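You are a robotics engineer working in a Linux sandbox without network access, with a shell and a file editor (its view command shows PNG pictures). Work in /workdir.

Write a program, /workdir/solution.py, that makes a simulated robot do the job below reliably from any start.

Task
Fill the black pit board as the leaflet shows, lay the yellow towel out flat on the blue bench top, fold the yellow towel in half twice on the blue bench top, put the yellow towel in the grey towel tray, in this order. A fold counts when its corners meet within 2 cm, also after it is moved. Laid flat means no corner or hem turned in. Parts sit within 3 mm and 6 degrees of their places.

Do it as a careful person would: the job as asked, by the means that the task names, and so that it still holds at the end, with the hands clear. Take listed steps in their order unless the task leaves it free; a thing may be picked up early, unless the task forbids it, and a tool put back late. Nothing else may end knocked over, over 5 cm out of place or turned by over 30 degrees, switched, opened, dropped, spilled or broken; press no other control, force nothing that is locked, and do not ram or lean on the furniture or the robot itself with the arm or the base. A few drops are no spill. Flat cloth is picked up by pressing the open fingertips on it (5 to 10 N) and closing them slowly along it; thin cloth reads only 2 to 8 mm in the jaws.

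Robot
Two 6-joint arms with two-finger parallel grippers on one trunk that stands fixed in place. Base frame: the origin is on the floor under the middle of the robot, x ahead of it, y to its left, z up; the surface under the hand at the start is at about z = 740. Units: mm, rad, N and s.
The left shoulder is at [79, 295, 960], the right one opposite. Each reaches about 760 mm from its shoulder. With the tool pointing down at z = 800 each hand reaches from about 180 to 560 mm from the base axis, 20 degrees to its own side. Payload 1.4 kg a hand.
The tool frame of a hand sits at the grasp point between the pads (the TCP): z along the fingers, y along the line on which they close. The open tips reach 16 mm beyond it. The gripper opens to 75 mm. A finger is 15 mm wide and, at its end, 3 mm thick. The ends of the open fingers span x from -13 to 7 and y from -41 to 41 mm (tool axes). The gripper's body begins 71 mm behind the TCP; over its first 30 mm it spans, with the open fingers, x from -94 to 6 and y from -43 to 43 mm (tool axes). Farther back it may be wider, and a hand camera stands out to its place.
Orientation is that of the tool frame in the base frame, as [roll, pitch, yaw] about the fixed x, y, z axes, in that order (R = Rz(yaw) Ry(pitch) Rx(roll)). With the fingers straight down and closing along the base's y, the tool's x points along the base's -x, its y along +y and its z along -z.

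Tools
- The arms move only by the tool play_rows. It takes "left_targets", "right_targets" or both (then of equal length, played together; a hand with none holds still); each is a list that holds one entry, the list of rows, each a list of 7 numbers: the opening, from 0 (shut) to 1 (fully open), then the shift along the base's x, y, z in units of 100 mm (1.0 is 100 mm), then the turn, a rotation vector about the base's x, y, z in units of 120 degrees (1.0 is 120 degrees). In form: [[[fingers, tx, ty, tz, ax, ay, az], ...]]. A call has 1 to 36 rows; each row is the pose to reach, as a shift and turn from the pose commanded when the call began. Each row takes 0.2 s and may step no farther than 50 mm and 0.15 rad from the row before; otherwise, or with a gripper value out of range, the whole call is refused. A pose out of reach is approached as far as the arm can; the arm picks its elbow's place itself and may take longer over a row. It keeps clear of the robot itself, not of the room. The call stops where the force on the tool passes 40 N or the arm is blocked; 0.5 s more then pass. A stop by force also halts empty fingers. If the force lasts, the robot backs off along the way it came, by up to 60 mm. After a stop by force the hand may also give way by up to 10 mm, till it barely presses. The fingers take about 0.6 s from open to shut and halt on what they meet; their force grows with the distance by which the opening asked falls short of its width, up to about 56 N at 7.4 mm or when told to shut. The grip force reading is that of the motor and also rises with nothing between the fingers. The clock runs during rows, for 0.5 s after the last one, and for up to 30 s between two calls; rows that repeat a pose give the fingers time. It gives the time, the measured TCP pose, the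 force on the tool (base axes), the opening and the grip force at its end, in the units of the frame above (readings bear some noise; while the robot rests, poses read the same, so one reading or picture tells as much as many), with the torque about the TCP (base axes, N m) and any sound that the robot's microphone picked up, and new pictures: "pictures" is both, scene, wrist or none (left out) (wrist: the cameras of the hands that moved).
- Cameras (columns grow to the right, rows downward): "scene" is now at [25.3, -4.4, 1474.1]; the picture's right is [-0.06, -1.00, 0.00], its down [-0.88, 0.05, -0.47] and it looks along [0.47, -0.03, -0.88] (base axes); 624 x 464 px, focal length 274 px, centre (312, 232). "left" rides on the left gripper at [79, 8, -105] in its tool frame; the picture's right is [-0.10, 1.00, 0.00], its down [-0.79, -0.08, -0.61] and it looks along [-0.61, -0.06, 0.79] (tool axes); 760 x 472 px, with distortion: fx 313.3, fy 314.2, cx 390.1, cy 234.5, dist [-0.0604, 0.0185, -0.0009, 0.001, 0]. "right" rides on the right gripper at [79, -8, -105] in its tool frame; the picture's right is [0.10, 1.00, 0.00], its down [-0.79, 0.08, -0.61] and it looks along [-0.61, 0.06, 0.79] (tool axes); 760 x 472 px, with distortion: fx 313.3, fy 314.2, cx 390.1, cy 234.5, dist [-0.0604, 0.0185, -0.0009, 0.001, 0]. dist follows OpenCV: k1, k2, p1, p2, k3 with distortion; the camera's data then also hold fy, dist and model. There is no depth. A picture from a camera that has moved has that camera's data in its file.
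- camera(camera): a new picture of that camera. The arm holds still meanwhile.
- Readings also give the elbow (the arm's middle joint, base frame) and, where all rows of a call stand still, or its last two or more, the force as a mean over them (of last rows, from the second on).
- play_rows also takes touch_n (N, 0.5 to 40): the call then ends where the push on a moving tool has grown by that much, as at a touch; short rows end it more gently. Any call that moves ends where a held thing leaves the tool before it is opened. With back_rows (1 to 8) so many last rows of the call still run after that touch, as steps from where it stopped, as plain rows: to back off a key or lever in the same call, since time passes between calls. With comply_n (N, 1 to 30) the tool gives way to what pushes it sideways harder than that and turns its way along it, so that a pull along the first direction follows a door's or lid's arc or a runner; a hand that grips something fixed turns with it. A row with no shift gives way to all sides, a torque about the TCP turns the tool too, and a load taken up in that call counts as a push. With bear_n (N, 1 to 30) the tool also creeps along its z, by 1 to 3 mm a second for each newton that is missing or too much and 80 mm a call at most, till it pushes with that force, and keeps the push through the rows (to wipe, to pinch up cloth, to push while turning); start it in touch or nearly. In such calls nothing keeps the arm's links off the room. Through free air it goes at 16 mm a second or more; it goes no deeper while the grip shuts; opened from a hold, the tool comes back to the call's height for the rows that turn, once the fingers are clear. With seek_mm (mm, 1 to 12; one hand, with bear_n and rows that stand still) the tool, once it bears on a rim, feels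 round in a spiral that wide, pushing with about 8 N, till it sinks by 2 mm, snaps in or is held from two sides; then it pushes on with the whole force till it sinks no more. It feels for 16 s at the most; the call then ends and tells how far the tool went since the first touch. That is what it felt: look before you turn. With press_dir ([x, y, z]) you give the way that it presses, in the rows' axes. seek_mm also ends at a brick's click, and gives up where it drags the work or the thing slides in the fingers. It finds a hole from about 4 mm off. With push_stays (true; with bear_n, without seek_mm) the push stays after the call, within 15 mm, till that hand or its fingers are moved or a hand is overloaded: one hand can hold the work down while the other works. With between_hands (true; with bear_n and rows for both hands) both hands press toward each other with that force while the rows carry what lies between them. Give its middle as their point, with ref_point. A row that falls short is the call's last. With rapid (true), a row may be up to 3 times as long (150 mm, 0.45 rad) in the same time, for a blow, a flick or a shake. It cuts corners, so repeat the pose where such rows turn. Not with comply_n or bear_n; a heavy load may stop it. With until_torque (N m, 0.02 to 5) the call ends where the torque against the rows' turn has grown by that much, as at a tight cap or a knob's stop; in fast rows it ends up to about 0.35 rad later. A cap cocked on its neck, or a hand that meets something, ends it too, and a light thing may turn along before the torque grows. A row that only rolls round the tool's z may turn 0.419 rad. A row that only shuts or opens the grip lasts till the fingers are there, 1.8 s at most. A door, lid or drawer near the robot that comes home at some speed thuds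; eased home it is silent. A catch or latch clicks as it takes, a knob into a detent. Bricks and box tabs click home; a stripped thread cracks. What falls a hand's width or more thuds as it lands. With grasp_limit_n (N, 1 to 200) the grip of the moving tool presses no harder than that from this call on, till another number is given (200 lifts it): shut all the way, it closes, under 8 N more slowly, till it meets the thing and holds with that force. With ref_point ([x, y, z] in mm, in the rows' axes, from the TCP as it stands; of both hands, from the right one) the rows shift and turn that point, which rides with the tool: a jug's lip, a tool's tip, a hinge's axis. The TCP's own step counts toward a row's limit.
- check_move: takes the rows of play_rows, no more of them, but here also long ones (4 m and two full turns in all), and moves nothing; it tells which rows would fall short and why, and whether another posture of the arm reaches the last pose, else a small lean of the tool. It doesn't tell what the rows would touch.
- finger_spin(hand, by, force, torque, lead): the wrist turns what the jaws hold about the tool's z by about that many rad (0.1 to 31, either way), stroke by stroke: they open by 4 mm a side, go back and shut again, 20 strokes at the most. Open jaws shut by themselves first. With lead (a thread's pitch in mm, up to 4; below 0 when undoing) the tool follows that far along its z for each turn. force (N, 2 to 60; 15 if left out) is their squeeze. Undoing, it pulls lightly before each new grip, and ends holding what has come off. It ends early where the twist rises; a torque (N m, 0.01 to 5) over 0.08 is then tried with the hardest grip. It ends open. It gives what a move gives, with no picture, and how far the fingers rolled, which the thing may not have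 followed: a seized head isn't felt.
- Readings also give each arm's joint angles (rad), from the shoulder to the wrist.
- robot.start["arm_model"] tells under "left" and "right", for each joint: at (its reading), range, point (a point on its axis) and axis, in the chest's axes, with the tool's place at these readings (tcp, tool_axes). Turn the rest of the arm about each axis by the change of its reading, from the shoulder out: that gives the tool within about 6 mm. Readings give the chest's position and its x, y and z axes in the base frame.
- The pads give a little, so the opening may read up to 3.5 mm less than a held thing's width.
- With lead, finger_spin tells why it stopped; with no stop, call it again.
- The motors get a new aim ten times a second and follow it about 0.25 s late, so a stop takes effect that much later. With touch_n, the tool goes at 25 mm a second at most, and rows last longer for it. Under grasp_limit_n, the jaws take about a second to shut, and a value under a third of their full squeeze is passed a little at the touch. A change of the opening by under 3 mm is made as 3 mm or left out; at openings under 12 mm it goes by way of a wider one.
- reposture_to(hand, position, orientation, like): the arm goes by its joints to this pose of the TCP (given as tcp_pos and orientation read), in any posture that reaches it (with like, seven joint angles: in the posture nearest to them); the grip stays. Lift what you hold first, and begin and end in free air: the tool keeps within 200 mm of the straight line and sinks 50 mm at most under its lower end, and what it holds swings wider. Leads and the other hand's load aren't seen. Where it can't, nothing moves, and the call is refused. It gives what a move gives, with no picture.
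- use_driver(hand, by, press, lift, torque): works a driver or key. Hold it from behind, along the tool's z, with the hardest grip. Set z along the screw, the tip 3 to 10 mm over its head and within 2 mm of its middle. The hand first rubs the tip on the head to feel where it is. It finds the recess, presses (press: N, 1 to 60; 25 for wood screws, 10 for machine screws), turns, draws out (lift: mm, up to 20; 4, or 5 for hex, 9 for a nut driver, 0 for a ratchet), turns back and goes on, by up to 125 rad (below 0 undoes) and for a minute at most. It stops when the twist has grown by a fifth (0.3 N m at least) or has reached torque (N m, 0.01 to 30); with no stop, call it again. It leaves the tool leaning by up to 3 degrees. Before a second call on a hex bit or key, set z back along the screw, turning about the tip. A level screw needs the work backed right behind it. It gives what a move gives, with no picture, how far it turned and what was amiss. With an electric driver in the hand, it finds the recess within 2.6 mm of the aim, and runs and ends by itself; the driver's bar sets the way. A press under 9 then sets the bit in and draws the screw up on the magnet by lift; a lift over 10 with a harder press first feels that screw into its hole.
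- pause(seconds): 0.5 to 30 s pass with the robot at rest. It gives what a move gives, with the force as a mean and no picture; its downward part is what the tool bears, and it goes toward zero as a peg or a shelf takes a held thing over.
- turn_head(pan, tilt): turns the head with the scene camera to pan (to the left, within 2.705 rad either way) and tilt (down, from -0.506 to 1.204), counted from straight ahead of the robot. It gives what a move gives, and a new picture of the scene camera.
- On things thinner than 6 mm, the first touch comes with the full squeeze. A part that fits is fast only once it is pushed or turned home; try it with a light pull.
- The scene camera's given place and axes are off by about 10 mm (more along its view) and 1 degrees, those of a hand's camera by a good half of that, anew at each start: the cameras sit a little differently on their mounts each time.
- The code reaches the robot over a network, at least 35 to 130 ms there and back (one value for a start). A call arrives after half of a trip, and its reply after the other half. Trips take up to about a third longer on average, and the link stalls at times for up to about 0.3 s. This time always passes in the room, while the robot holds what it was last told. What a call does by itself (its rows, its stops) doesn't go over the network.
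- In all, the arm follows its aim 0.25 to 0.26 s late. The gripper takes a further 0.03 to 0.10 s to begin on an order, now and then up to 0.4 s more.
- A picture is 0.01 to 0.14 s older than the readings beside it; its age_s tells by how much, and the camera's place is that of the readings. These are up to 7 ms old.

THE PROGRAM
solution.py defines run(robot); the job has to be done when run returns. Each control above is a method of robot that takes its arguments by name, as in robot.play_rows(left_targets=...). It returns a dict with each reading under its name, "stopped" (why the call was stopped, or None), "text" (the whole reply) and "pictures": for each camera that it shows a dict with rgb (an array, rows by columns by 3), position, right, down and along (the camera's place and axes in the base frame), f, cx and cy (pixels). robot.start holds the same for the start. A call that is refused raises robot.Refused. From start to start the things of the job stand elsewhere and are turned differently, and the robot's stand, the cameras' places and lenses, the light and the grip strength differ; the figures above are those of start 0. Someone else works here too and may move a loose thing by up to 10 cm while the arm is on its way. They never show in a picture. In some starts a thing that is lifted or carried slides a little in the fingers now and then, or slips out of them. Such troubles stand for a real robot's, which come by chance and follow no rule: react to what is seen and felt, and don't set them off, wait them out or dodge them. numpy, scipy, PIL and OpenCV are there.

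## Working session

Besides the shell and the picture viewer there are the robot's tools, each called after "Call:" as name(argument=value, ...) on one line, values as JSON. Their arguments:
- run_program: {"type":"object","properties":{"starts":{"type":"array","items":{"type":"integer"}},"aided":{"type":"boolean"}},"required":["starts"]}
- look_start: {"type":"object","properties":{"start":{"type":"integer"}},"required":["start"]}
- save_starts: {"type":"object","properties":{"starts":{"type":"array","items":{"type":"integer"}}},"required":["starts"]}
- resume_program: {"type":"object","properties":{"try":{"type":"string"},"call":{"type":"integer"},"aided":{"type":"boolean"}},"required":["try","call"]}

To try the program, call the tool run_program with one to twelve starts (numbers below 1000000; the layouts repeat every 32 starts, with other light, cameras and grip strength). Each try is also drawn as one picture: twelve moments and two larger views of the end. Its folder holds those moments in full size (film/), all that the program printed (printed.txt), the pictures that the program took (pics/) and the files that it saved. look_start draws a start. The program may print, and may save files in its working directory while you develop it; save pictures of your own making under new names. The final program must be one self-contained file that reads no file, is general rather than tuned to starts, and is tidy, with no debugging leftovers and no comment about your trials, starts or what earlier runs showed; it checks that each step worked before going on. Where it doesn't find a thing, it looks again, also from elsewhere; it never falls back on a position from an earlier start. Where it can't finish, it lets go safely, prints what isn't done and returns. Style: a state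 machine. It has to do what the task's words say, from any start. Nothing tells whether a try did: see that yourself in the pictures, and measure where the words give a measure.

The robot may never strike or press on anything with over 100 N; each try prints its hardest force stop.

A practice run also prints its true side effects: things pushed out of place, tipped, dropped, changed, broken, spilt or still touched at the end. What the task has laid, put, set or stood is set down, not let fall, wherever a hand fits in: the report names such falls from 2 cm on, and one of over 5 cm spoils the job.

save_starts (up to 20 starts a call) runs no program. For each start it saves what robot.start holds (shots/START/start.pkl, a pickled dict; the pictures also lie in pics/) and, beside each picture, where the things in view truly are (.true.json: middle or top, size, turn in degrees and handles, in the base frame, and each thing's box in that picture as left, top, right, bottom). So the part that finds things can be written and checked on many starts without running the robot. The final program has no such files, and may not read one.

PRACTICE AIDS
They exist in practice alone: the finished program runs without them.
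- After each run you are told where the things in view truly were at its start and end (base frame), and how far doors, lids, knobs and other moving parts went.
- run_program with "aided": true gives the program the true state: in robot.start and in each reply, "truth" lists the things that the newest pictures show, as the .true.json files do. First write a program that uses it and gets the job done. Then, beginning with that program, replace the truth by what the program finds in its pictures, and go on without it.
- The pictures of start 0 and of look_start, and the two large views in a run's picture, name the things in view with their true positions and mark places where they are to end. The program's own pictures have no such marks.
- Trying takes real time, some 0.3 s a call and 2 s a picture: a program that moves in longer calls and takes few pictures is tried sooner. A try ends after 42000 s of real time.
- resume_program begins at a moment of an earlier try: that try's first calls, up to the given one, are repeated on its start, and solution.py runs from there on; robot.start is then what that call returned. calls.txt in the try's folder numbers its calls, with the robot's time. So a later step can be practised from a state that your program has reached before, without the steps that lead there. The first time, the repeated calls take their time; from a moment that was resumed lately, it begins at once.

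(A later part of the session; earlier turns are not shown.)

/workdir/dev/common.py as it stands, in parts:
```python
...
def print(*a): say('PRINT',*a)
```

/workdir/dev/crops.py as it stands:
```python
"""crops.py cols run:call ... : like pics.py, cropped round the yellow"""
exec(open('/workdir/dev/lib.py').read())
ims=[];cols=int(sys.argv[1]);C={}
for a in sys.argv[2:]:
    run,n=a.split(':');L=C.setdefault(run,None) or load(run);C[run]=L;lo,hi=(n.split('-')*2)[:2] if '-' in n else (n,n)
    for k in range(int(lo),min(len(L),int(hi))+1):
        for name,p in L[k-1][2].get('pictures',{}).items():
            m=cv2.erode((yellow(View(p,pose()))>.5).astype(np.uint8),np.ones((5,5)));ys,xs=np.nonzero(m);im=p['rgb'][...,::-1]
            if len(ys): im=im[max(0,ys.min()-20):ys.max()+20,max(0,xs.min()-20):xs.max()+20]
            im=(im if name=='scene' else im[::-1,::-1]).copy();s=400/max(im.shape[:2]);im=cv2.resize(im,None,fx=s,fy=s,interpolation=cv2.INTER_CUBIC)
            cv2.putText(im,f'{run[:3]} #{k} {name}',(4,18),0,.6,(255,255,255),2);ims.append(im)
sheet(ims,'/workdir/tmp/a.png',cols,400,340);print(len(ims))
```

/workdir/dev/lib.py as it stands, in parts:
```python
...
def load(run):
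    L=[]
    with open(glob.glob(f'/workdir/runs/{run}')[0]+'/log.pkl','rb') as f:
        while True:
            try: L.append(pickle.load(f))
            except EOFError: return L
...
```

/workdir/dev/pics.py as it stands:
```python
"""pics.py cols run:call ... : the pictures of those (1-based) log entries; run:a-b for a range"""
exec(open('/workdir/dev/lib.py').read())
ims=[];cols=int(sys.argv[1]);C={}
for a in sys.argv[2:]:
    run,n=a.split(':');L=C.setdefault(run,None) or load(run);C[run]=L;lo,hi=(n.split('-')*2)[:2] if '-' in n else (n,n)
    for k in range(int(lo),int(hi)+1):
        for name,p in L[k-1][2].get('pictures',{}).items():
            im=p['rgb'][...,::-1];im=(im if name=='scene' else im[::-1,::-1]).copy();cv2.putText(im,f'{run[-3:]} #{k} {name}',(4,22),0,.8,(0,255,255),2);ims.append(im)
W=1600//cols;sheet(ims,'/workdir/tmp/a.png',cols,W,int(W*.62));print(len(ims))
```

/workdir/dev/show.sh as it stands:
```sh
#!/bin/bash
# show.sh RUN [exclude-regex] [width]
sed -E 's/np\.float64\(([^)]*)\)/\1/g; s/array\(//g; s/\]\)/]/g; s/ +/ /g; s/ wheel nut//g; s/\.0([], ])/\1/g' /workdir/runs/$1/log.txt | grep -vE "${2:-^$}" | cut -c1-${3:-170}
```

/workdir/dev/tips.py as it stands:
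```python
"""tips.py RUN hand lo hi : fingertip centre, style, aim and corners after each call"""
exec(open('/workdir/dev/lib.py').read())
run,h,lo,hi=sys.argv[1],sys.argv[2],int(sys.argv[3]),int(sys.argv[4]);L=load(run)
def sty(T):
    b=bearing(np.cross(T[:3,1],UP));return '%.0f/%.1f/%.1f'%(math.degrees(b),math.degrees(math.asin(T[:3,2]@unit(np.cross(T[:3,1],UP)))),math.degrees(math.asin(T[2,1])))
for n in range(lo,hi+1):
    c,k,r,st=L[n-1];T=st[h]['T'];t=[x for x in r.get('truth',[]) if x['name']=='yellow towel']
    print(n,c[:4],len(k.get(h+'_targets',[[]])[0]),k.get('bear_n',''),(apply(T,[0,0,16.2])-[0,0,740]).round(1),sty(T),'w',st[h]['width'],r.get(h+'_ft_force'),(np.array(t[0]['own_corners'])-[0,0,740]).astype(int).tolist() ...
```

Call:
resume_program(try="016_start1", call=120, aided=true)

```text
start 1: the program ran to its end; ended at 228 s after 11 calls; force stops 0; side effects: none; picture: runs/033_start1/film.png
truly, at the start (base frame, mm): black pit board middle [580.0, 337.0, 763.0], turned -154.0 degrees; red wheel nut middle [366.0, 477.0, 750.0], turned 8.0 degrees; red wheel nut middle [472.0, 564.0, 750.0], turned -87.0 degrees; blue wheel nut middle [356.0, 359.0, 750.0], turned 19.0 degrees; blue wheel nut middle [420.0, 636.0, 750.0], turned 39.0 degrees; wheel nut socket middle [389.0, 247.0, 761.0], turned 28.0 degrees; orange paint marker middle [355.0, -227.0, 747.0], turned 2.0 degrees; green valve tool middle [347.0, -69.0, 746.0], turned 160.0 degrees; tyre pressure tester middle [425.0, -207.0, 747.0], turned -9.0 degrees; yellow towel middle [589.0, -4.0, 759.0], its own corners [[558.0, 65.0, 743.0], [474.0, -20.0, 743.0], [722.0, -113.0, 743.0], [623.0, 96.0, 744.0]], 38% lying open; tray top [567.0, -243.0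, 744.0], turned -89.0 degrees; grey towel tray middle [567.0, -243.0, 752.0], turned -89.0 degrees
truly, at the end (base frame, mm): black pit board middle [580.0, 337.0, 763.0], turned -154.0 degrees; red wheel nut middle [366.0, 477.0, 750.0], turned 8.0 degrees; red wheel nut middle [472.0, 564.0, 750.0], turned -87.0 degrees; blue wheel nut middle [356.0, 359.0, 750.0], turned 19.0 degrees; blue wheel nut middle [420.0, 636.0, 750.0], turned 39.0 degrees; wheel nut socket middle [376.0, 249.0, 761.0], turned 23.0 degrees; orange paint marker middle [355.0, -227.0, 747.0], turned 2.0 degrees; green valve tool middle [599.0, 299.0, 800.0], turned 87.0 degrees; tyre pressure tester middle [425.0, -207.0, 747.0], turned -9.0 degrees; yellow towel middle [461.0, 45.0, 743.0], its own corners [[602.0, 196.0, 746.0], [309.0, 188.0, 745.0], [313.0, -101.0, 744.0], [606.0, -101.0, 744.0]], 98% lying open; blue bench top top [648.0, 80.0, 740.0], turned -90.0 degrees; tray top [567.0, -243.0, 744.0], turned -89.0 degrees
```

```bash
cd /workdir; dev/show.sh 033_start1 'inspect|sight|lower|pick|seat|\^|File|at_home|displ' 250;  python dev/crops.py 4 033_start1:40-99
```

```text
 34 227.5 #11 stop: stopped in row 2 (left hand): the held thing left the tool; the commanded pose is now the measured one
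 34 227.5 #11 Traceback (most recent call last):
 exec(compile(open('/workdir/dev/variant.py').read(),'variant','exec'),G)
 try: r=f(self,*a,**k)
 self.check_hold(arm)
 raise Trouble(f"the {part.name} is not in the jaws")
<run_path>.Trouble: the socket is not in the jaws
Traceback (most recent call last):
  File "/workdir/dev/crops.py", line 12, in <module>
    sheet(ims,'/workdir/tmp/a.png',cols,400,340);print(len(ims))
    ~~~~~^^^^^^^^^^^^^^^^^^^^^^^^^^^^^^^^^^^^^^^
  File "<string>", line 22, in sheet
cv2.error: OpenCV(4.12.0) /io/opencv/modules/imgcodecs/src/loadsave.cpp:1146: error: (-215:Assertion failed) !_img.empty() in function 'imwrite'
```

View /workdir/tmp/a.png

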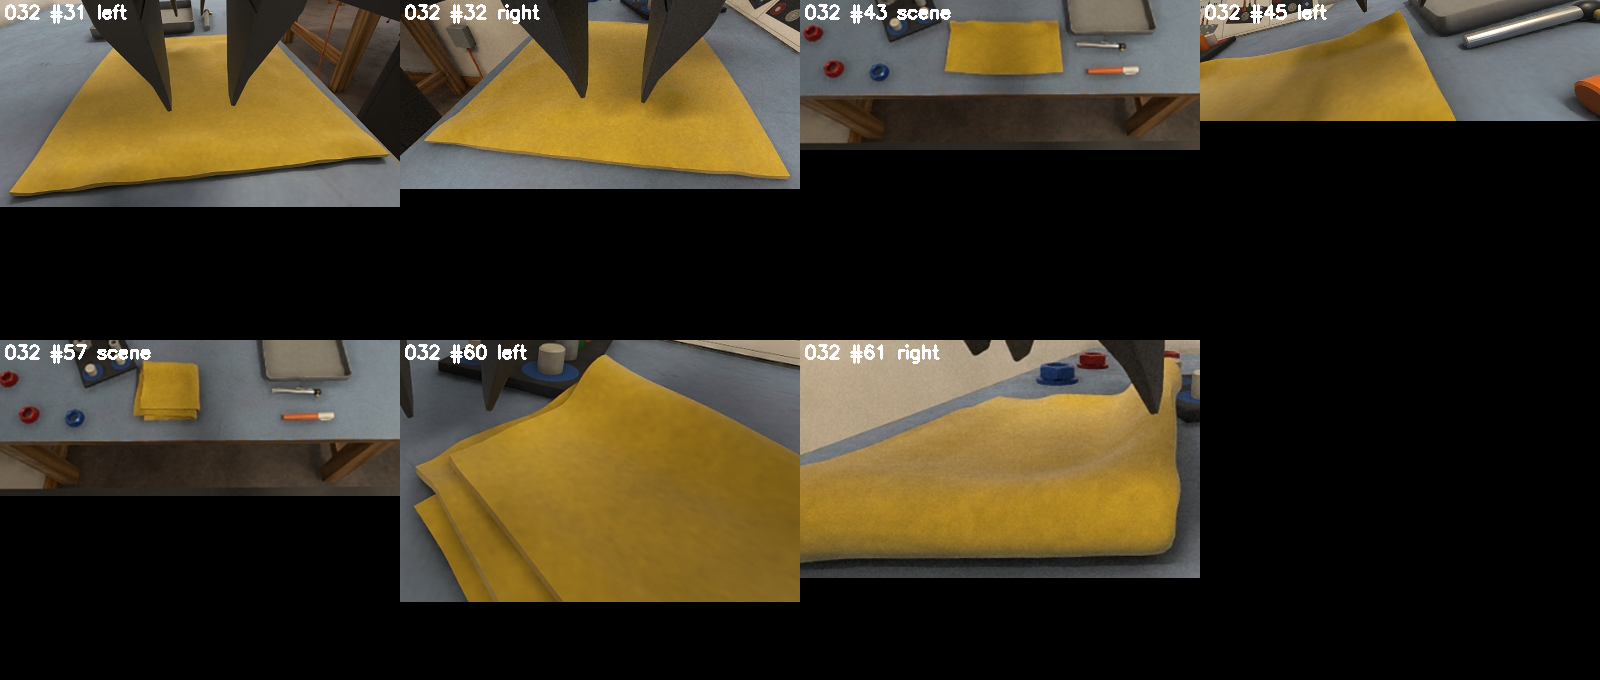

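```bash
cd /workdir; dev/show.sh 033_start1 '\^|File' 200 | head -8; python dev/tips.py 033_start1 left 5 11 | cut -d'[' -f1-3; python dev/tips.py 032_start1 left 5 13| cut -d'[' -f1-3; python - <<'E'
exec(open('/workdir/dev/lib.py').read())
for run in ('033_start1','032_start1'):
    L=load(run)
    for n in range(5,12):
        r=L[n-1][2];print(n,[(t['centre'],t.get('tilt')) for t in r.get('truth',[]) if 'socket' in t['name']],r.get('left_finger_force'),end=';')
    print()
print(L[9][2]['text'][:300])
E
grep -n "socket" -A3 src/40_models.py | head -30; grep -n "class Ring" -A16 src/40_models.py
```

```text
 5 0 #0 LINE restore('016_start1');seated('valve');seat('socket');steps(3)
 20 219.2 #4 inspect ('socket', [389., 247., 761.], [389, 247, 761]
 34 227.5 #11 stop: stopped in row 2 (left hand): the held thing left the tool; the commanded pose is now the measured one
 34 227.5 #11 pick TROUBLE the socket is not in the jaws
 34 227.5 #11 Traceback (most recent call last):
 exec(compile(open('/workdir/dev/variant.py').read(),'variant','exec'),G)
 J.survey();J.handler.seat(J.handler.fetch([p for p in S.parts if name in p.name][0])
 self.pick(picker, part, styles)
5 play 5  [390.2 247.1  72.4] 19/20.1/-0.3 w 52.0 [-0.3, -0.2, -0.1] 
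6 came 0  [390.2 247.1  72.4] 19/20.1/-0.3 w 52.0 None [
7 play 1  [387.3 247.8  52. ] 19/19.8/0.3 w 44.0 [0.3, 0.0, 0.6] 
8 play 2  [389.6 247.6  38.8] 18/20.1/0.1 w 44.0 [-0.3, 0.2, 0.8] 
9 play 1  [388.6 247.6  31.3] 18/20.2/0.2 w 44.0 [-0.5, 0.6, -0.3] 
10 play 1  [388.5 247.5  30.8] 18/20.2/0.1 w 31.4 [-0.7, -0.9, 1.7] 
11 play 2  [386.2 248.5  53.7] 18/19.8/0.4 w 1.4 [-0.8, -0.1, -0.5] 
5 play 5  [389.6 246.7  72.2] 19/19.9/-0.3 w 52.0 [-1.6, 0.1, 0.1] 
6 came 0  [389.6 246.7  72.2] 19/19.9/-0.3 w 52.0 None [
7 play 1  [388.  247.4  52.2] 18/19.8/0.2 w 44.0 [0.6, -0.1, 0.6] 
8 play 2  [389.1 247.6  38.3] 18/20.1/0.1 w 44.0 [-0.6, 0.2, 0.7] 
9 play 1  [388.8 246.9  31.3] 18/20.1/0.1 w 44.0 [0.1, 0.8, 0.1] 
10 play 1  [387.9 248.3  30.4] 18/19.8/0.3 w 31.4 [-0.1, -1.4, 0.0] 
11 play 2  [378.2 250.1  47.4] 18/18.1/1.1 w 31.4 [-0.3, -0.8, -3.5] 
12 play 10  [561.1 369.8  94.5] 16/18.8/0.1 w 31.4 [-1.0, 1.0, -2.1] 
13 came 0  [561.1 369.8  94.5] 16/18.8/0.1 w 31.4 None [
5 [([389.0, 247.0, 761.0], 0)] 0.1;6 [([389.0, 247.0, 761.0], 0)] None;7 [([389.0, 247.0, 761.0], 0)] 0.2;8 [([389.0, 247.0, 761.0], 0)] 0.1;9 [([389.0, 247.0, 761.0], 0)] 0.0;10 [([389.0, 247.0, 761.0], 0)] 43.1;11 [([376.0, 249.0, 761.0], 0)] 0.0;
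5 [([389.0, 247.0, 761.0], 0)] 0.1;6 [([389.0, 247.0, 761.0], 0)] None;7 [([389.0, 247.0, 761.0], 0)] 0.2;8 [([389.0, 247.0, 761.0], 0)] 0.1;9 [([389.0, 247.0, 761.0], 0)] 0.0;10 [([389.0, 247.0, 761.0], 0)] 43.1;11 [([378.0, 249.0, 778.0], 2)] 43.2;
time: 225.3
left_tcp_pos: [384.5, 245.4, 785.7]
left_orientation: [-3.134, 0.353, -2.84]
left_ft_force: [-0.1, -1.4, 0.0]
left_mean force: [0.21, -0.04, 0.42]
left_torque: [0.03, 0.0, 0.06]
left_gripper_width: 31.4
left_finger_force: 43.1
left_joint angles: [0.187, 0.363, 0.0, 2.241, 0.22, 1.726, 0.
53:def socket_solids():
54-    return [
55-        turned([(25, 0), (25, 27)], MIRRORED, traced=False),
56-        turned([(24.9, 27), (24.9, 27.3)], STEEL),
--
132:    """A nut or the socket: it goes over a peg and is held from above, clear of its flange."""
133-
134-    def __init__(self, name, solids, period, width, flange, pegs, peg_top):
135-        super().__init__(name, solids, period)
--
162:        Ring("socket", socket_solids(), 90, 32, 27.3, [(0, -38)], WIDE_PEG_TOP),
163-        Pen("valve tool", valve_tool_solids(), 13, (14, 51), 0),
164-        Pen("paint marker", marker_solids(), 15, (28, 72), -38),
165-        Pen("pressure tester", tester_solids(), 12, (28, 68), 38),
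131:class Ring(Thing):
132-    """A nut or the socket: it goes over a peg and is held from above, clear of its flange."""
133-
134-    def __init__(self, name, solids, period, width, flange, pegs, peg_top):
135-        super().__init__(name, solids, period)
136-        self.width, self.flange, self.depth, self.clear = width, flange, peg_top - PLATE, 50
137-        self.seats, self.seat = [np.array([x, y, PLATE]) for x, y in pegs], None
138-        centres = rings([(self.radius - 10, 10), (width / 2 - 8, self.height - 10)], 8)
139-        self.balls = np.c_[centres, np.full(16, 10)]
140-
141-
142-class Pen(Thing):
143-    """A tool that stands in a tube; its z runs from its lower to its upper end, past two places to hold it."""
144-
145-    def __init__(self, name, solids, width, grips, tube):
146-        self.length = max(solid.high[2] for solid in solids)
147-        super().__init__(name, solids, 360, pose([-self.length / 2, 0, width / 2], ry(rad(90))))
```

```bash
cd /workdir; ls; wc -l src/*.py dev/*.py
```

```text
dev
pics
runs
shots
solution.py
src
start0
tmp
   108 src/10_geometry.py
    43 src/20_kinematics.py
   257 src/30_vision.py
   166 src/40_models.py
   209 src/45_finding.py
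   111 src/47_towel_sight.py
   249 src/50_arms.py
   223 src/60_moving.py
   410 src/70_parts.py
   216 src/75_strokes.py
   246 src/80_towel.py
   166 src/90_job.py
    42 dev/common.py
    12 dev/crops.py
    24 dev/dry.py
    23 dev/ex1.py
    42 dev/ex10.py
    26 dev/ex2.py
    23 dev/ex3.py
     6 dev/ex4.py
    40 dev/ex5.py
    66 dev/ex6.py
    79 dev/ex7.py
    20 dev/ex8.py
    11 dev/ex9.py
    34 dev/fake.py
    15 dev/hook.py
    78 dev/kin0.py
    27 dev/lab.py
    30 dev/lab_fold.py
    53 dev/lib.py
    56 dev/mock.py
    12 dev/mont.py
     9 dev/pics.py
     9 dev/pinches.py
    18 dev/state.py
    13 dev/story.py
     5 dev/sub.py
     8 dev/tips.py
    28 dev/towel_log.py
     1 dev/variant.py
  3214 total
```

```bash
cd /workdir; cat src/75_strokes.py src/80_towel.py
```

```text
# ---------------------------------------------------------------- strokes: pinching the cloth and carrying it

PINCH_LEANS = (-30, -15, 0, 15, 25, 35, 42)
PINCH_STYLES = np.array(list(itertools.product(range(-20, 21, 10), PINCH_LEANS, [0])))
CARRY_STYLES = np.array(list(itertools.product(range(-60, 61, 12), (*PINCH_LEANS, 52, 65), range(-45, 46, 15))))
WITHDRAWAL = pose([0, 0, -45])

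Route = collections.namedtuple("Route", "cost paths")


class Manner(typing.NamedTuple):
    """How to make a stroke. Angles are in degrees."""

    opening: float
    lean: float
    bite: tuple  # the least and the most that the jaws may read with the right layers between them
    release: float  # the opening for letting go
    sight: float = 50  # how far round the fingers the hand's camera checks the rim
    skew: float = 0  # how far the hand may be turned off its heading for the pinch
    twist: float = 0  # and later on; with none, it also keeps its lean and takes the stops' rolls
    swept: float = 0  # for a scoop: the opening at the second stop, to which one finger sweeps along the bench


def tips_at(point, heading, lean, roll=0.0):
    """The tool pose that has the foremost edge of the fingertips at a point."""
    turn = rz(heading) @ rx(roll) @ ry(math.pi - lean)
    return pose(point, turn) @ pose([-6.5 * np.clip(lean / rad(15), -0.85, 1), 0, -16.2])


def tips_of(arm):
    return apply(arm.T, [0, 0, 16.2])


def scoop(edge, outward, manner, rolls):
    """The first two stops for taking an edge: one finger pins the cloth, the other sweeps it up from outside."""

    def half_span(opening, roll):
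        return opening / 2 * (UP * math.sin(roll) - outward * math.cos(roll))

    jaws = list(zip((manner.opening, manner.swept), np.radians(rolls)))
    pin = edge + 8 * outward + UP + 2 * half_span(*jaws[0])
    return [Stop(pin - half_span(opening, roll), bearing(outward) - math.pi / 2, -roll) for opening, roll in jaws]


def cheapest(routes):
    return min(filter(None, routes), key=lambda route: route[0], default=None)


class Ground:
    """A map of how far each spot of the bench top lies from things, from the edges and from the head's blind zone."""

    CELL, LOW = 3.0, np.array([100.0, -900.0])

    def __init__(self, scene, things):
        x, y = np.mgrid[0:300, 0:600] * self.CELL + self.LOW[:, None, None]
        low, high = scene.bounds()
        free = ((x > max(low[0] - 6, 180)) & (x < high[0]) & (y > low[1]) & (y < high[1])).astype(np.uint8)
        for solids, T in things:
            cells = self.cells(apply(T, np.vstack([solid.points for solid in solids])))
            cv2.fillConvexPoly(free, cv2.convexHull(cells[:, ::-1].astype(np.int32)), 0)
        self.map = self.CELL * (cv2.distanceTransform(free, cv2.DIST_L2, 5) - cv2.distanceTransform(1 - free, cv2.DIST_L2, 5))

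    def cells(self, points):
        return np.clip(((points[..., :2] - self.LOW) / self.CELL).round().astype(int), 0, [299, 599])

    def room(self, middles, turn, length, width):
        """The least clearance round rectangles whose length lies along a direction."""
        share = np.linspace(-0.5, 0.5, 16)
        rim = np.array([(s * length, e * width, 0) for a in share for b in (-0.5, 0.5) for s, e in ((a, b), (b, a))])
        cells = self.cells(np.asarray(middles)[..., None, :] + rim @ rz(turn).T)
        return self.map[cells[..., 0], cells[..., 1]].min(-1)


class Stroker:
    """Finds hand poses for the stops of a stroke, and makes the stroke."""

    def __init__(self, mover):
        self.mover, self.rig, self.scene, self.arms = mover, mover.rig, mover.scene, mover.arms
        self.pinching = []

    def route(self, arm, stops, manner, mate=None, but=()):
        """The cheapest Route of an arm through some stops, clear of the other arm's balls at each; or None."""
        clearance = self.mover.room(arm, self.scene.heap, *but, other=False)

        def pose_at(k, style):
            point, heading, roll = stops[k]
            roll *= math.copysign(1, 90 - style[0])
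            return tips_at(point, heading + rad(style[0]), rad(style[1]), roll + rad(style[2]))

        def awkwardness(k, style):
            T, width = pose_at(k, style), manner.release if k else manner.opening
            poses = [T] + [shifted(T, UP * 45)] * (k == 0) + [T @ WITHDRAWAL] * (k == len(stops) - 1)
            cost = max(strain(arm, P) for P in poses)
            if cost == math.inf:
                return cost
            apart = gap_between(arm.balls(T, width), mate[k]) if mate else math.inf
            cost += crowding(min(apart, *(clearance(P, width, True) for P in poses)) - 5)
            return cost / 3 if k else cost

        def steady(side):
            def whole(choice):
                if any(strain(arm, pose_at(k, choice[1])) == math.inf for k in range(len(stops))):
                    return math.inf
                return sum(awkwardness(k, choice[1]) for k in range(len(stops)))

            best = least_costly([(0.03 * abs(lean - manner.lean), (side, lean, 0)) for lean in PINCH_LEANS], whole)
            return best and (best[0], [best[1]] * len(stops))

        def adapting(side):
            styles = PINCH_STYLES[abs(PINCH_STYLES[:, 0]) <= manner.skew]
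            twists = CARRY_STYLES[abs(CARRY_STYLES[:, 0]) <= manner.twist]
            choices, steps = zip(abs(styles - [0, manner.lean, 0]) @ [0.05, 0.03, 0], styles + [side, 0, 0]), []
            while len(steps) < len(stops):
                steps.append(least_costly(choices, lambda choice: awkwardness(len(steps), choice[1])))
                if not steps[-1]:
                    return None
                styles = twists + [steps[0][1][0], 0, 0]
                changes = (norm(styles - steps[-1][1], axis=1) / 70) ** 2
                choices = zip(changes + abs(twists) @ [0.1 / manner.twist, 0, 0.002], styles)
            return sum(step[0] for step in steps), [step[1] for step in steps]

        best = cheapest(map(adapting if manner.twist else steady, (0, 180)))
        return best and Route(best[0], {arm: [pose_at(k, style) for k, style in enumerate(best[1])]})

    def plan(self, strokes, manner, but=()):
        """The Route for one or two arms, each with some alternative lists of stops; or None."""
        cost, paths, mate = 0.0, {}, None
        for arm, alternatives in strokes.items():
            route = cheapest(self.route(arm, stops, manner, mate, but) for stops in alternatives)
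            if not route:
                return None
            cost, paths = cost + route.cost, paths | route.paths
            mate = [arm.balls(T, manner.opening) for T in paths[arm]]
        return Route(cost, paths)

    def best_plan(self, choices, manner, but=()):
        """The Route for the best of some (cost, strokes) choices, or None."""
        best = None
        for cost, strokes in sorted(choices, key=lambda choice: choice[0]):
            route = (not best or cost < best.cost) and self.plan(strokes, manner, but)
            best = cheapest([best, route and Route(cost + route.cost, route.paths)])
        return best

    def displacement(self, arm, point, reach):
        """How far the towel's rim round a point lies from where the head saw it, by the hand's picture; or None."""
        view, slack, cell = self.rig.hand_view(arm), 10, 2.5
        plan = Plan(view, point - reach, point + reach, BENCH + 4, cell)
        free = unhidden(view, view.things + gripper(self.mover.other(arm).T, self.mover.other(arm).width))
        valid = ((plan.of(free) > 0.5) & plan.seen).astype(np.float32)
        seen = plan.of(yellow(view).astype(np.float32)) > 0.5
        expected = np.zeros(np.array(valid.shape) + 2 * slack, np.float32)
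        cells = (self.scene.towel.rim[:, :2] - plan.low) / cell + slack
        cv2.fillPoly(expected, [(cells[:, ::-1] * 16).round().astype(np.int32)], 1, shift=4)
        wrong = cv2.matchTemplate(expected, valid * (1 - 2 * seen).astype(np.float32), cv2.TM_CCORR) + (valid * seen).sum()
        shifts = -cell * (np.moveaxis(np.indices(wrong.shape), 0, 2) - slack)
        k = np.unravel_index((wrong + 0.1 * (shifts**2).sum(2)).argmin(), wrong.shape)
        return np.r_[shifts[k], 0], wrong[k] / (valid.sum() + 100)

    def approach(self, goals, manner):
        """Bring the open fingertips to just over their places, and see that the towel still lies there."""
        for k, (arm, T) in enumerate(goals.items()):
            arm.opening = manner.opening
            self.mover.travel(arm, shifted(T, UP * 45), margin=18, but=(self.scene.heap,), alone=k == 0)
        for arm, T in goals.items():
            shift, mismatch = self.displacement(arm, T[:3, 3], manner.sight)
            if norm(shift) > 20 or mismatch > 0.25:
                raise Trouble("the towel is not where it was seen")
        for height in (20, 11):
            self.rig.settle({arm: shifted(T, UP * height) for arm, T in goals.items()}, tries=1)

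    def sweep_shut(self, arm, start, end, manner):
        """Close the jaws on the bench with one fingertip keeping its place."""
        lag = arm.true(arm.aim)[:3, 3] - start[:3, 3]
        rows = [arm.reading_at(shifted(T, lag)) for T in line(start, end, 7)]
        widths = np.linspace(manner.opening, manner.swept, 8)[1:]
        self.rig.send({arm: rows}, {arm: widths}, bear_n=5, press_dir=[0, 0, -1])
        arm.opening = manner.swept

    def pinch(self, paths, manner):
        """Pinch the towel at the start of each path and raise it a little; gives the rest of the paths."""
        self.approach({arm: path[0] for arm, path in paths.items()}, manner)
        self.pinching = list(paths)
        self.rig.press(paths, 5, 5)
        for arm, path in paths.items() if manner.swept else ():
            self.sweep_shut(arm, *path[:2], manner)
        self.rig.grip({arm: 0 for arm in paths}, 1 if manner.swept else 2, bear_n=5, press_dir=[0, 0, -1])
        self.rig.lift(paths, 35)
        if not all(manner.bite[0] < arm.width < manner.bite[1] for arm in paths):
            self.release(manner.opening)
            raise Trouble("a pinch has not taken the layers it should")
        return {arm: path[2 if manner.swept else 1 :] for arm, path in paths.items()}

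    def carry(self, paths, speed=0.4, rest=0):
        """Follow paths in step, by straight lines."""
        lines = {arm: [T for A, B in zip([arm.T] + path, path) for T in line(A, B, 4)] for arm, path in paths.items()}
        if self.rig.play(lines, speed, rest, trust=0.7) or any(arm.width < 1.5 for arm in paths):
            raise Trouble("the towel has slipped or caught on something")

    def stroke(self, route, manner):
        """Make a stroke that has to end at just the right place."""
        if not route:
            raise Trouble("the towel is out of reach")
        paths = self.pinch(route.paths, manner)
        self.carry(paths)
        self.rig.settle({arm: path[-1] for arm, path in paths.items()}, tries=1, speed=0.3)
        self.release(manner.release)

    def release(self, opening):
        """Open the jaws and draw the fingers out of the cloth."""
        arms, self.pinching = self.pinching, []
        self.rig.grip({arm: opening for arm in arms}, 2)
        paths = {}
        for arm in arms:
            free = within_reach(arm, arm.T, shifted(arm.T @ WITHDRAWAL, UP * 5))
            paths[arm] = line(arm.T, free, 4) + line(free, within_reach(arm, free, shifted(free, UP * 40)), 4)
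        self.rig.play(paths, 0.3, trust=1.0)
# ---------------------------------------------------------------- handling the towel

CORNER = Manner(opening=36, lean=30, bite=(1.5, 6.8), release=36, skew=20, twist=60)
MIDLINE = Manner(opening=40, lean=20, bite=(1.5, 6.8), release=24, sight=180, twist=6)
END = Manner(opening=44, lean=25, bite=(5.8, 12), release=26, swept=8)
STACK = Manner(opening=56, lean=15, bite=(6.5, 20), release=34, swept=16)
WALL = Manner(opening=36, lean=10, bite=(0.8, 8), release=24, twist=6)

# Paths of the fingertips, as (distance still to go, height), on which hanging cloth is drawn out without tucking under.
SHEET_LAYING = ((340, 298), (290, 272), (200, 200), (90, 95), (25, 32), (0, 14))
STRIP_LAYING = ((225, 165), (175, 143), (130, 128), (85, 98), (45, 55), (20, 20), (0, 14))
STACK_LAYING = ((125, 175), (92, 139), (42, 99), (8, 54), (0, 28))

Place = collections.namedtuple("Place", "cost middle turn")


def square(middle, turn, side=SHEET):
    """A square's corners, anticlockwise from the near left one."""
    return middle + side / 2 * np.array([[-1, 1, 0], [-1, -1, 0], [1, -1, 0], [1, 1, 0]]) @ rz(turn).T


def is_flat(towel):
    sides = norm(sides_of(towel.quad()), axis=1)
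    return towel.area > 0.955 * SHEET**2 and towel.flaw() < 12 and abs(sides - SHEET).max() < 18


def is_strip(towel):
    sides = norm(sides_of(towel.quad()), axis=1) - np.array([1, 0.5, 1, 0.5]) * SHEET
    return 0.48 < towel.area / SHEET**2 < 0.535 and towel.flaw() < 13 and abs(sides).max() < 16


def is_stack(towel):
    sides = norm(sides_of(towel.quad()), axis=1)
    return 0.245 < towel.area / SHEET**2 < 0.3 and towel.flaw() < 14 and 135 < sides.min() < sides.max() < 172


def lies_in(tray, towel):
    return (abs(apply(inv(tray.T), towel.rim)[:, :2]) < [122, 117]).all()


class Folder:
    """Plans the two folds and the way into the tray.

    The first fold leaves a strip with its open side towards the robot. The second carries one end of the strip over
    to the other: to the left for the way 1, to the right for -1. The stack is then taken by that open side, where
    the jaws keep its four layers from shifting.
    """

    def __init__(self, stroker):
        self.stroker, self.scene, self.arms = stroker, stroker.scene, stroker.arms

    def first_fold(self, sheet, setback, way):
        """The Route for lifting the sheet by its midline and laying it down, its hems so far behind the near one."""
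        strokes, share = {}, 24 / SHEET
        for hand, (near, far) in (("left", (0, 3)), ("right", (1, 2))):
            start, end = ((1 - share) * sheet[k] + share * sheet[k ^ 1] for k in (near, far))
            ahead = unit(end - start)
            middle, goal = (start + end) / 2 - 7 * ahead, start + (setback + 131) * ahead
            points = [middle + s * ahead + UP * z for s, z in ((0, 0), (-45, 95), (-90, 165))]
            points += [goal - s * ahead + UP * z for s, z in STRIP_LAYING]
            heading = bearing(ahead) + math.pi / 2 + way * rad(14)
            strokes[self.arms[hand]] = [[Stop(point + UP * 2, heading) for point in points]]
        return self.stroker.plan(strokes, MIDLINE)

    def second_fold(self, strip, way):
        """The Route for carrying one end of the strip over onto the other."""
        lead, other = ((strip[1] + strip[2]) / 2, (strip[0] + strip[3]) / 2)[::way]
        along = unit(other - lead)
        stops = scoop(lead, -along, END, (9, 9))
        start, goal = at_height(stops[1].point, BENCH), other - 43 * along + 4 * unit(strip[0] - strip[3])
        for angle in np.radians([35, 70, 110, 145, 180]):
            point = start + (goal - start) * (1 - math.cos(angle)) / 2 + UP * (7 + 100 * math.sin(angle) + 4.5 * angle)
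            stops.append(Stop(point, stops[0].heading, min(rad(55), 0.4 * angle)))
        return cheapest(self.stroker.plan({arm: [stops]}, END) for arm in self.arms.values())

    def stowing(self, stack, way):
        """The Route for lifting the stack by its open side, near its corners, and laying it into the tray."""
        corner, nose = stack[:2][::way]
        outward = unit(np.cross(sides_of(stack)[0], UP))
        taking = scoop(corner + 57 * unit(nose - corner), outward, STACK, (15, 32))
        start, choices = at_height(taking[1].point, BENCH), []
        taking += [Stop(start - s * outward + UP * z, taking[0].heading, rad(-42)) for s, z in ((0, 75), (45, 140))]
        middle, turn = self.scene.tray.spot()
        for quarter, askew, roll in itertools.product((-1, 0, 1), (0, -15, 15), (50, 63, 38)):
            swing = wrap(turn - bearing(outward), math.pi / 2) + quarter * math.pi / 2 + rad(askew)
            goal, heading = middle + rz(swing) @ (start - stack.mean(0)), taking[0].heading + swing
            laying = [Stop(goal - s * rz(swing) @ outward + UP * z, heading, rad(-roll)) for s, z in STACK_LAYING]
            halfway = at_height((taking[-1].point + laying[0].point) / 2, BENCH + 185)
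            stops = taking + [Stop(halfway, heading - swing / 2, rad(-roll))] + laying
            choices += [(abs(swing) + abs(askew) / 30 + abs(roll - 50) / 25, {arm: [stops]}) for arm in self.arms.values()]
        return self.stroker.best_plan(choices, STACK)

    def finishing(self, strip, way):
        """What the second fold and the way into the tray cost together."""
        fold, middle = self.second_fold(strip, way), (strip + strip[[1, 0, 3, 2]]) / 2
        kept = np.array([1, 0, 0, 1])[:, None] == (way > 0)
        stow = fold and self.stowing(np.where(kept, strip, middle), way)
        return fold.cost + stow.cost if stow else math.inf

    def scheme(self, sheet):
        """The best (cost, setback, way) for folding a sheet that lies flat, or None."""
        ahead, choices = unit(sheet[3] + sheet[2] - sheet[1] - sheet[0]), []
        for setback, way in itertools.product((0, 37, 74, 111, 148), (-1, 1)):
            hems = (sheet[0] + sheet[1]) / 2 + setback * ahead
            choices.append((abs(hems[0] - 330) / 80 + 0.3 * (way > 0), setback, way))

        def effort(choice):
            _, setback, way = choice
            later = self.finishing(sheet[[0, 1, 1, 0]] + np.outer([0, 0, 150, 150], ahead) + setback * ahead, way)
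            first = later < math.inf and self.first_fold(sheet, setback, way)
            return (first.cost + later) / 3 if first else math.inf

        return least_costly(choices, effort)


class Spreader:
    """Makes room for the towel and lays it out flat."""

    def __init__(self, folder):
        self.folder, self.stroker, self.scene, self.arms = folder, folder.stroker, folder.scene, folder.arms
        self.mover, self.rig = self.stroker.mover, self.stroker.rig

    def places(self):
        """Places with room for the spread towel, the best first."""
        ground, found, distinct = Ground(self.scene, self.scene.things(self.scene.heap)), [], []
        middles = np.array([[x, y, BENCH] for x in range(345, 500, 10) for y in range(-250, 251, 10)], float)
        for turn in np.radians(range(-30, 31, 10)):
            room = ground.room(middles, turn, SHEET, SHEET)
            runway = ground.room(middles + 50 * level(turn), turn, SHEET, SHEET)
            costs = abs(middles - [400, 0, BENCH]) @ [0.01, 0.006, 0] + abs(turn) * 2
            costs += np.maximum(0, 35 - room) / 10 + np.maximum(0, 10 - runway) / 40
            found += [Place(cost, middle, turn) for cost, middle in zip(costs[room > 14], middles[room > 14])]
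        for place in sorted(found, key=lambda place: place.cost):
            unlike = (norm(place.middle - other.middle) + 100 * abs(place.turn - other.turn) for other in distinct)
            if len(distinct) < 6 and all(difference > 35 for difference in unlike):
                distinct.append(place)
        return distinct

    def choose_place(self):
        """The best place from which the arms can also fold the towel and put it away, or None."""
        best = least_costly(self.places(), lambda place: (self.folder.scheme(square(*place[1:])) or [math.inf])[0] / 2)
        return best and Place(*best)

    def make_room(self):
        """The best place for the spread towel, and the shift by which the tray has to make way for that."""
        tray, choices = self.scene.tray, []
        home, others = tray.T, Ground(self.scene, self.scene.things(tray))
        try:
            for shift in [np.array([x, y, 0.0]) for x in (0, 30, 60, -60, -120) for y in range(0, -121, -30)]:
                tray.T = shifted(home, shift)
                if not shift.any() or others.room(*tray.spot(), 226, 216) > 0:
                    effort = 2.5 * shift.any() + abs(shift) @ [0.02, 0.008, 0]
                    choices += [(place.cost + effort, shift) for place in self.places()[:1]]
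            for _, shift in sorted(choices, key=lambda choice: choice[0]):
                tray.T = home
                if not shift.any() or self.tray_slide(shift):
                    tray.T = shifted(home, shift)
                    place = self.choose_place()
                    if place:
                        return place, shift
        finally:
            tray.T = home
        raise Trouble("there is no room to spread the towel")

    def tray_slide(self, shift):
        """The Route for sliding the tray by one of its walls, or None."""
        (middle, turn), choices = self.scene.tray.spot(), []
        for k, half in enumerate((111.5, 106.5, 111.5, 106.5)):
            outward = turn + k * math.pi / 2
            point = middle + half * level(outward) + UP * 9
            stops = [Stop(point + share * shift, outward + math.pi / 2) for share in (0, 0.5, 1)]
            choices += [(0, {arm: [stops]}) for arm in self.arms.values()]
        return self.stroker.best_plan(choices, WALL, (self.scene.tray,))

    def slide_tray(self, shift):
        """Take the tray by a wall and slide it over the bench."""
        route = self.tray_slide(shift)
        if not route:
            raise Trouble("the tray is out of reach")
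        ((arm, path),) = route.paths.items()
        arm.opening = WALL.opening
        self.mover.travel(arm, shifted(path[0], UP * 45), margin=20)
        for height in (22, 6, 0):
            self.rig.settle({arm: shifted(path[0], UP * height)}, tries=1, speed=0.3)
        self.stroker.pinching = [arm]
        self.rig.grip({arm: 0})
        if arm.width > WALL.bite[0]:
            self.rig.straight({arm: shifted(arm.true(arm.aim), shift)}, 0.25, rest=1)
        self.stroker.release(WALL.release)

    def spreading(self, left, right, place):
        """The Route for taking two tips of the rim, letting the towel hang and drawing it out on its place."""
        towel = self.scene.towel
        points = [towel.rim[k] + 20 * towel.inward(k) + UP * 2 for k in (left, right)]
        start, chord = np.mean(points, axis=0), points[1] - points[0]
        swing, taut = wrap(place.turn - math.pi / 2 - bearing(chord)), SHEET / 2 - 20
        near = place.middle - (SHEET / 2 - 20) * level(place.turn)
        laying = [near + back * level(place.turn) + UP * z for back, z in SHEET_LAYING]
        half = min(norm(chord) / 2, taut)
        keys = [(start + UP * 110, 0, half)]
        keys += [(at_height((start + laying[0]) / 2, BENCH + 230), swing / 2, (half + taut) / 2 - 8)]
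        keys += [(middle, swing, taut) for middle in laying]
        strokes = {}
        for hand, k in (("left", left), ("right", right)):
            across = SIDE[hand] * -unit(chord)
            strokes[self.arms[hand]] = [
                [hold] + [Stop(m + h * rz(a) @ across, hold.heading + a) for m, a, h in keys] for hold in towel.holds(k)
            ]
        route = abs(swing) < rad(125) and self.stroker.plan(strokes, CORNER)
        return route and Route(route.cost + abs(swing), route.paths)

    def spread(self, place):
        """Lay the towel out by two corners of a hem; tells whether any were within reach."""
        hems = self.scene.towel.hems()
        for doubt, a, b in hems[:4]:
            route = doubt < hems[0][0] + 1.5 and cheapest(self.spreading(*ends, place) for ends in ((a, b), (b, a)))
            if route:
                paths = self.stroker.pinch(route.paths, CORNER)
                self.stroker.carry({arm: path[:3] for arm, path in paths.items()}, 0.6, rest=2)
                self.stroker.carry({arm: path[3:] for arm, path in paths.items()}, 0.5)
                self.stroker.release(CORNER.release)
                return True
        return False

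    def drag(self, tips, goals):
        """Pull the towel by one of some (cost, index) tips of its rim to one of some points, the first if it can."""
        towel, choices = self.scene.towel, []
        for (cost, k), (rank, goal) in itertools.product(tips, enumerate(goals)):
            strokes, pull = [], unit(goal - towel.rim[k])
            swing = np.clip(wrap(bearing(-pull) - bearing(towel.inward(k))), -1, 1)
            for hold in towel.holds(k):
                points = hold.point + UP * 45, (hold.point + goal) / 2 + UP * 55, goal - 35 * pull + UP * 22, goal + UP * 14
                strokes.append([hold] + [Stop(p, hold.heading + s * swing) for p, s in zip(points, (0, 0.6, 1, 1))])
            choices += [(cost + rank / 2, {arm: strokes}) for arm in self.arms.values()]
        route = self.stroker.best_plan(choices, CORNER)
        if not route:
            raise Trouble("the towel is out of reach")
        self.stroker.carry(self.stroker.pinch(route.paths, CORNER), 0.5)
        self.stroker.release(CORNER.release)

    def draw_near(self, place):
        """Pull the towel by a hem's nearer end to the near side of its place."""
        towel = self.scene.towel
        ends = [min(hem[1:], key=lambda k: towel.rim[k, 0]) for hem in towel.hems()[:1]]
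        tips = [(norm(towel.rim[k] - place.middle + [150, 0, 0]) / 50 + 8 * (k not in ends), k) for k in towel.tips()]
        self.drag(tips, [place.middle + rz(place.turn) @ [-115, y, 0] for y in (70, 30, -10)])
```

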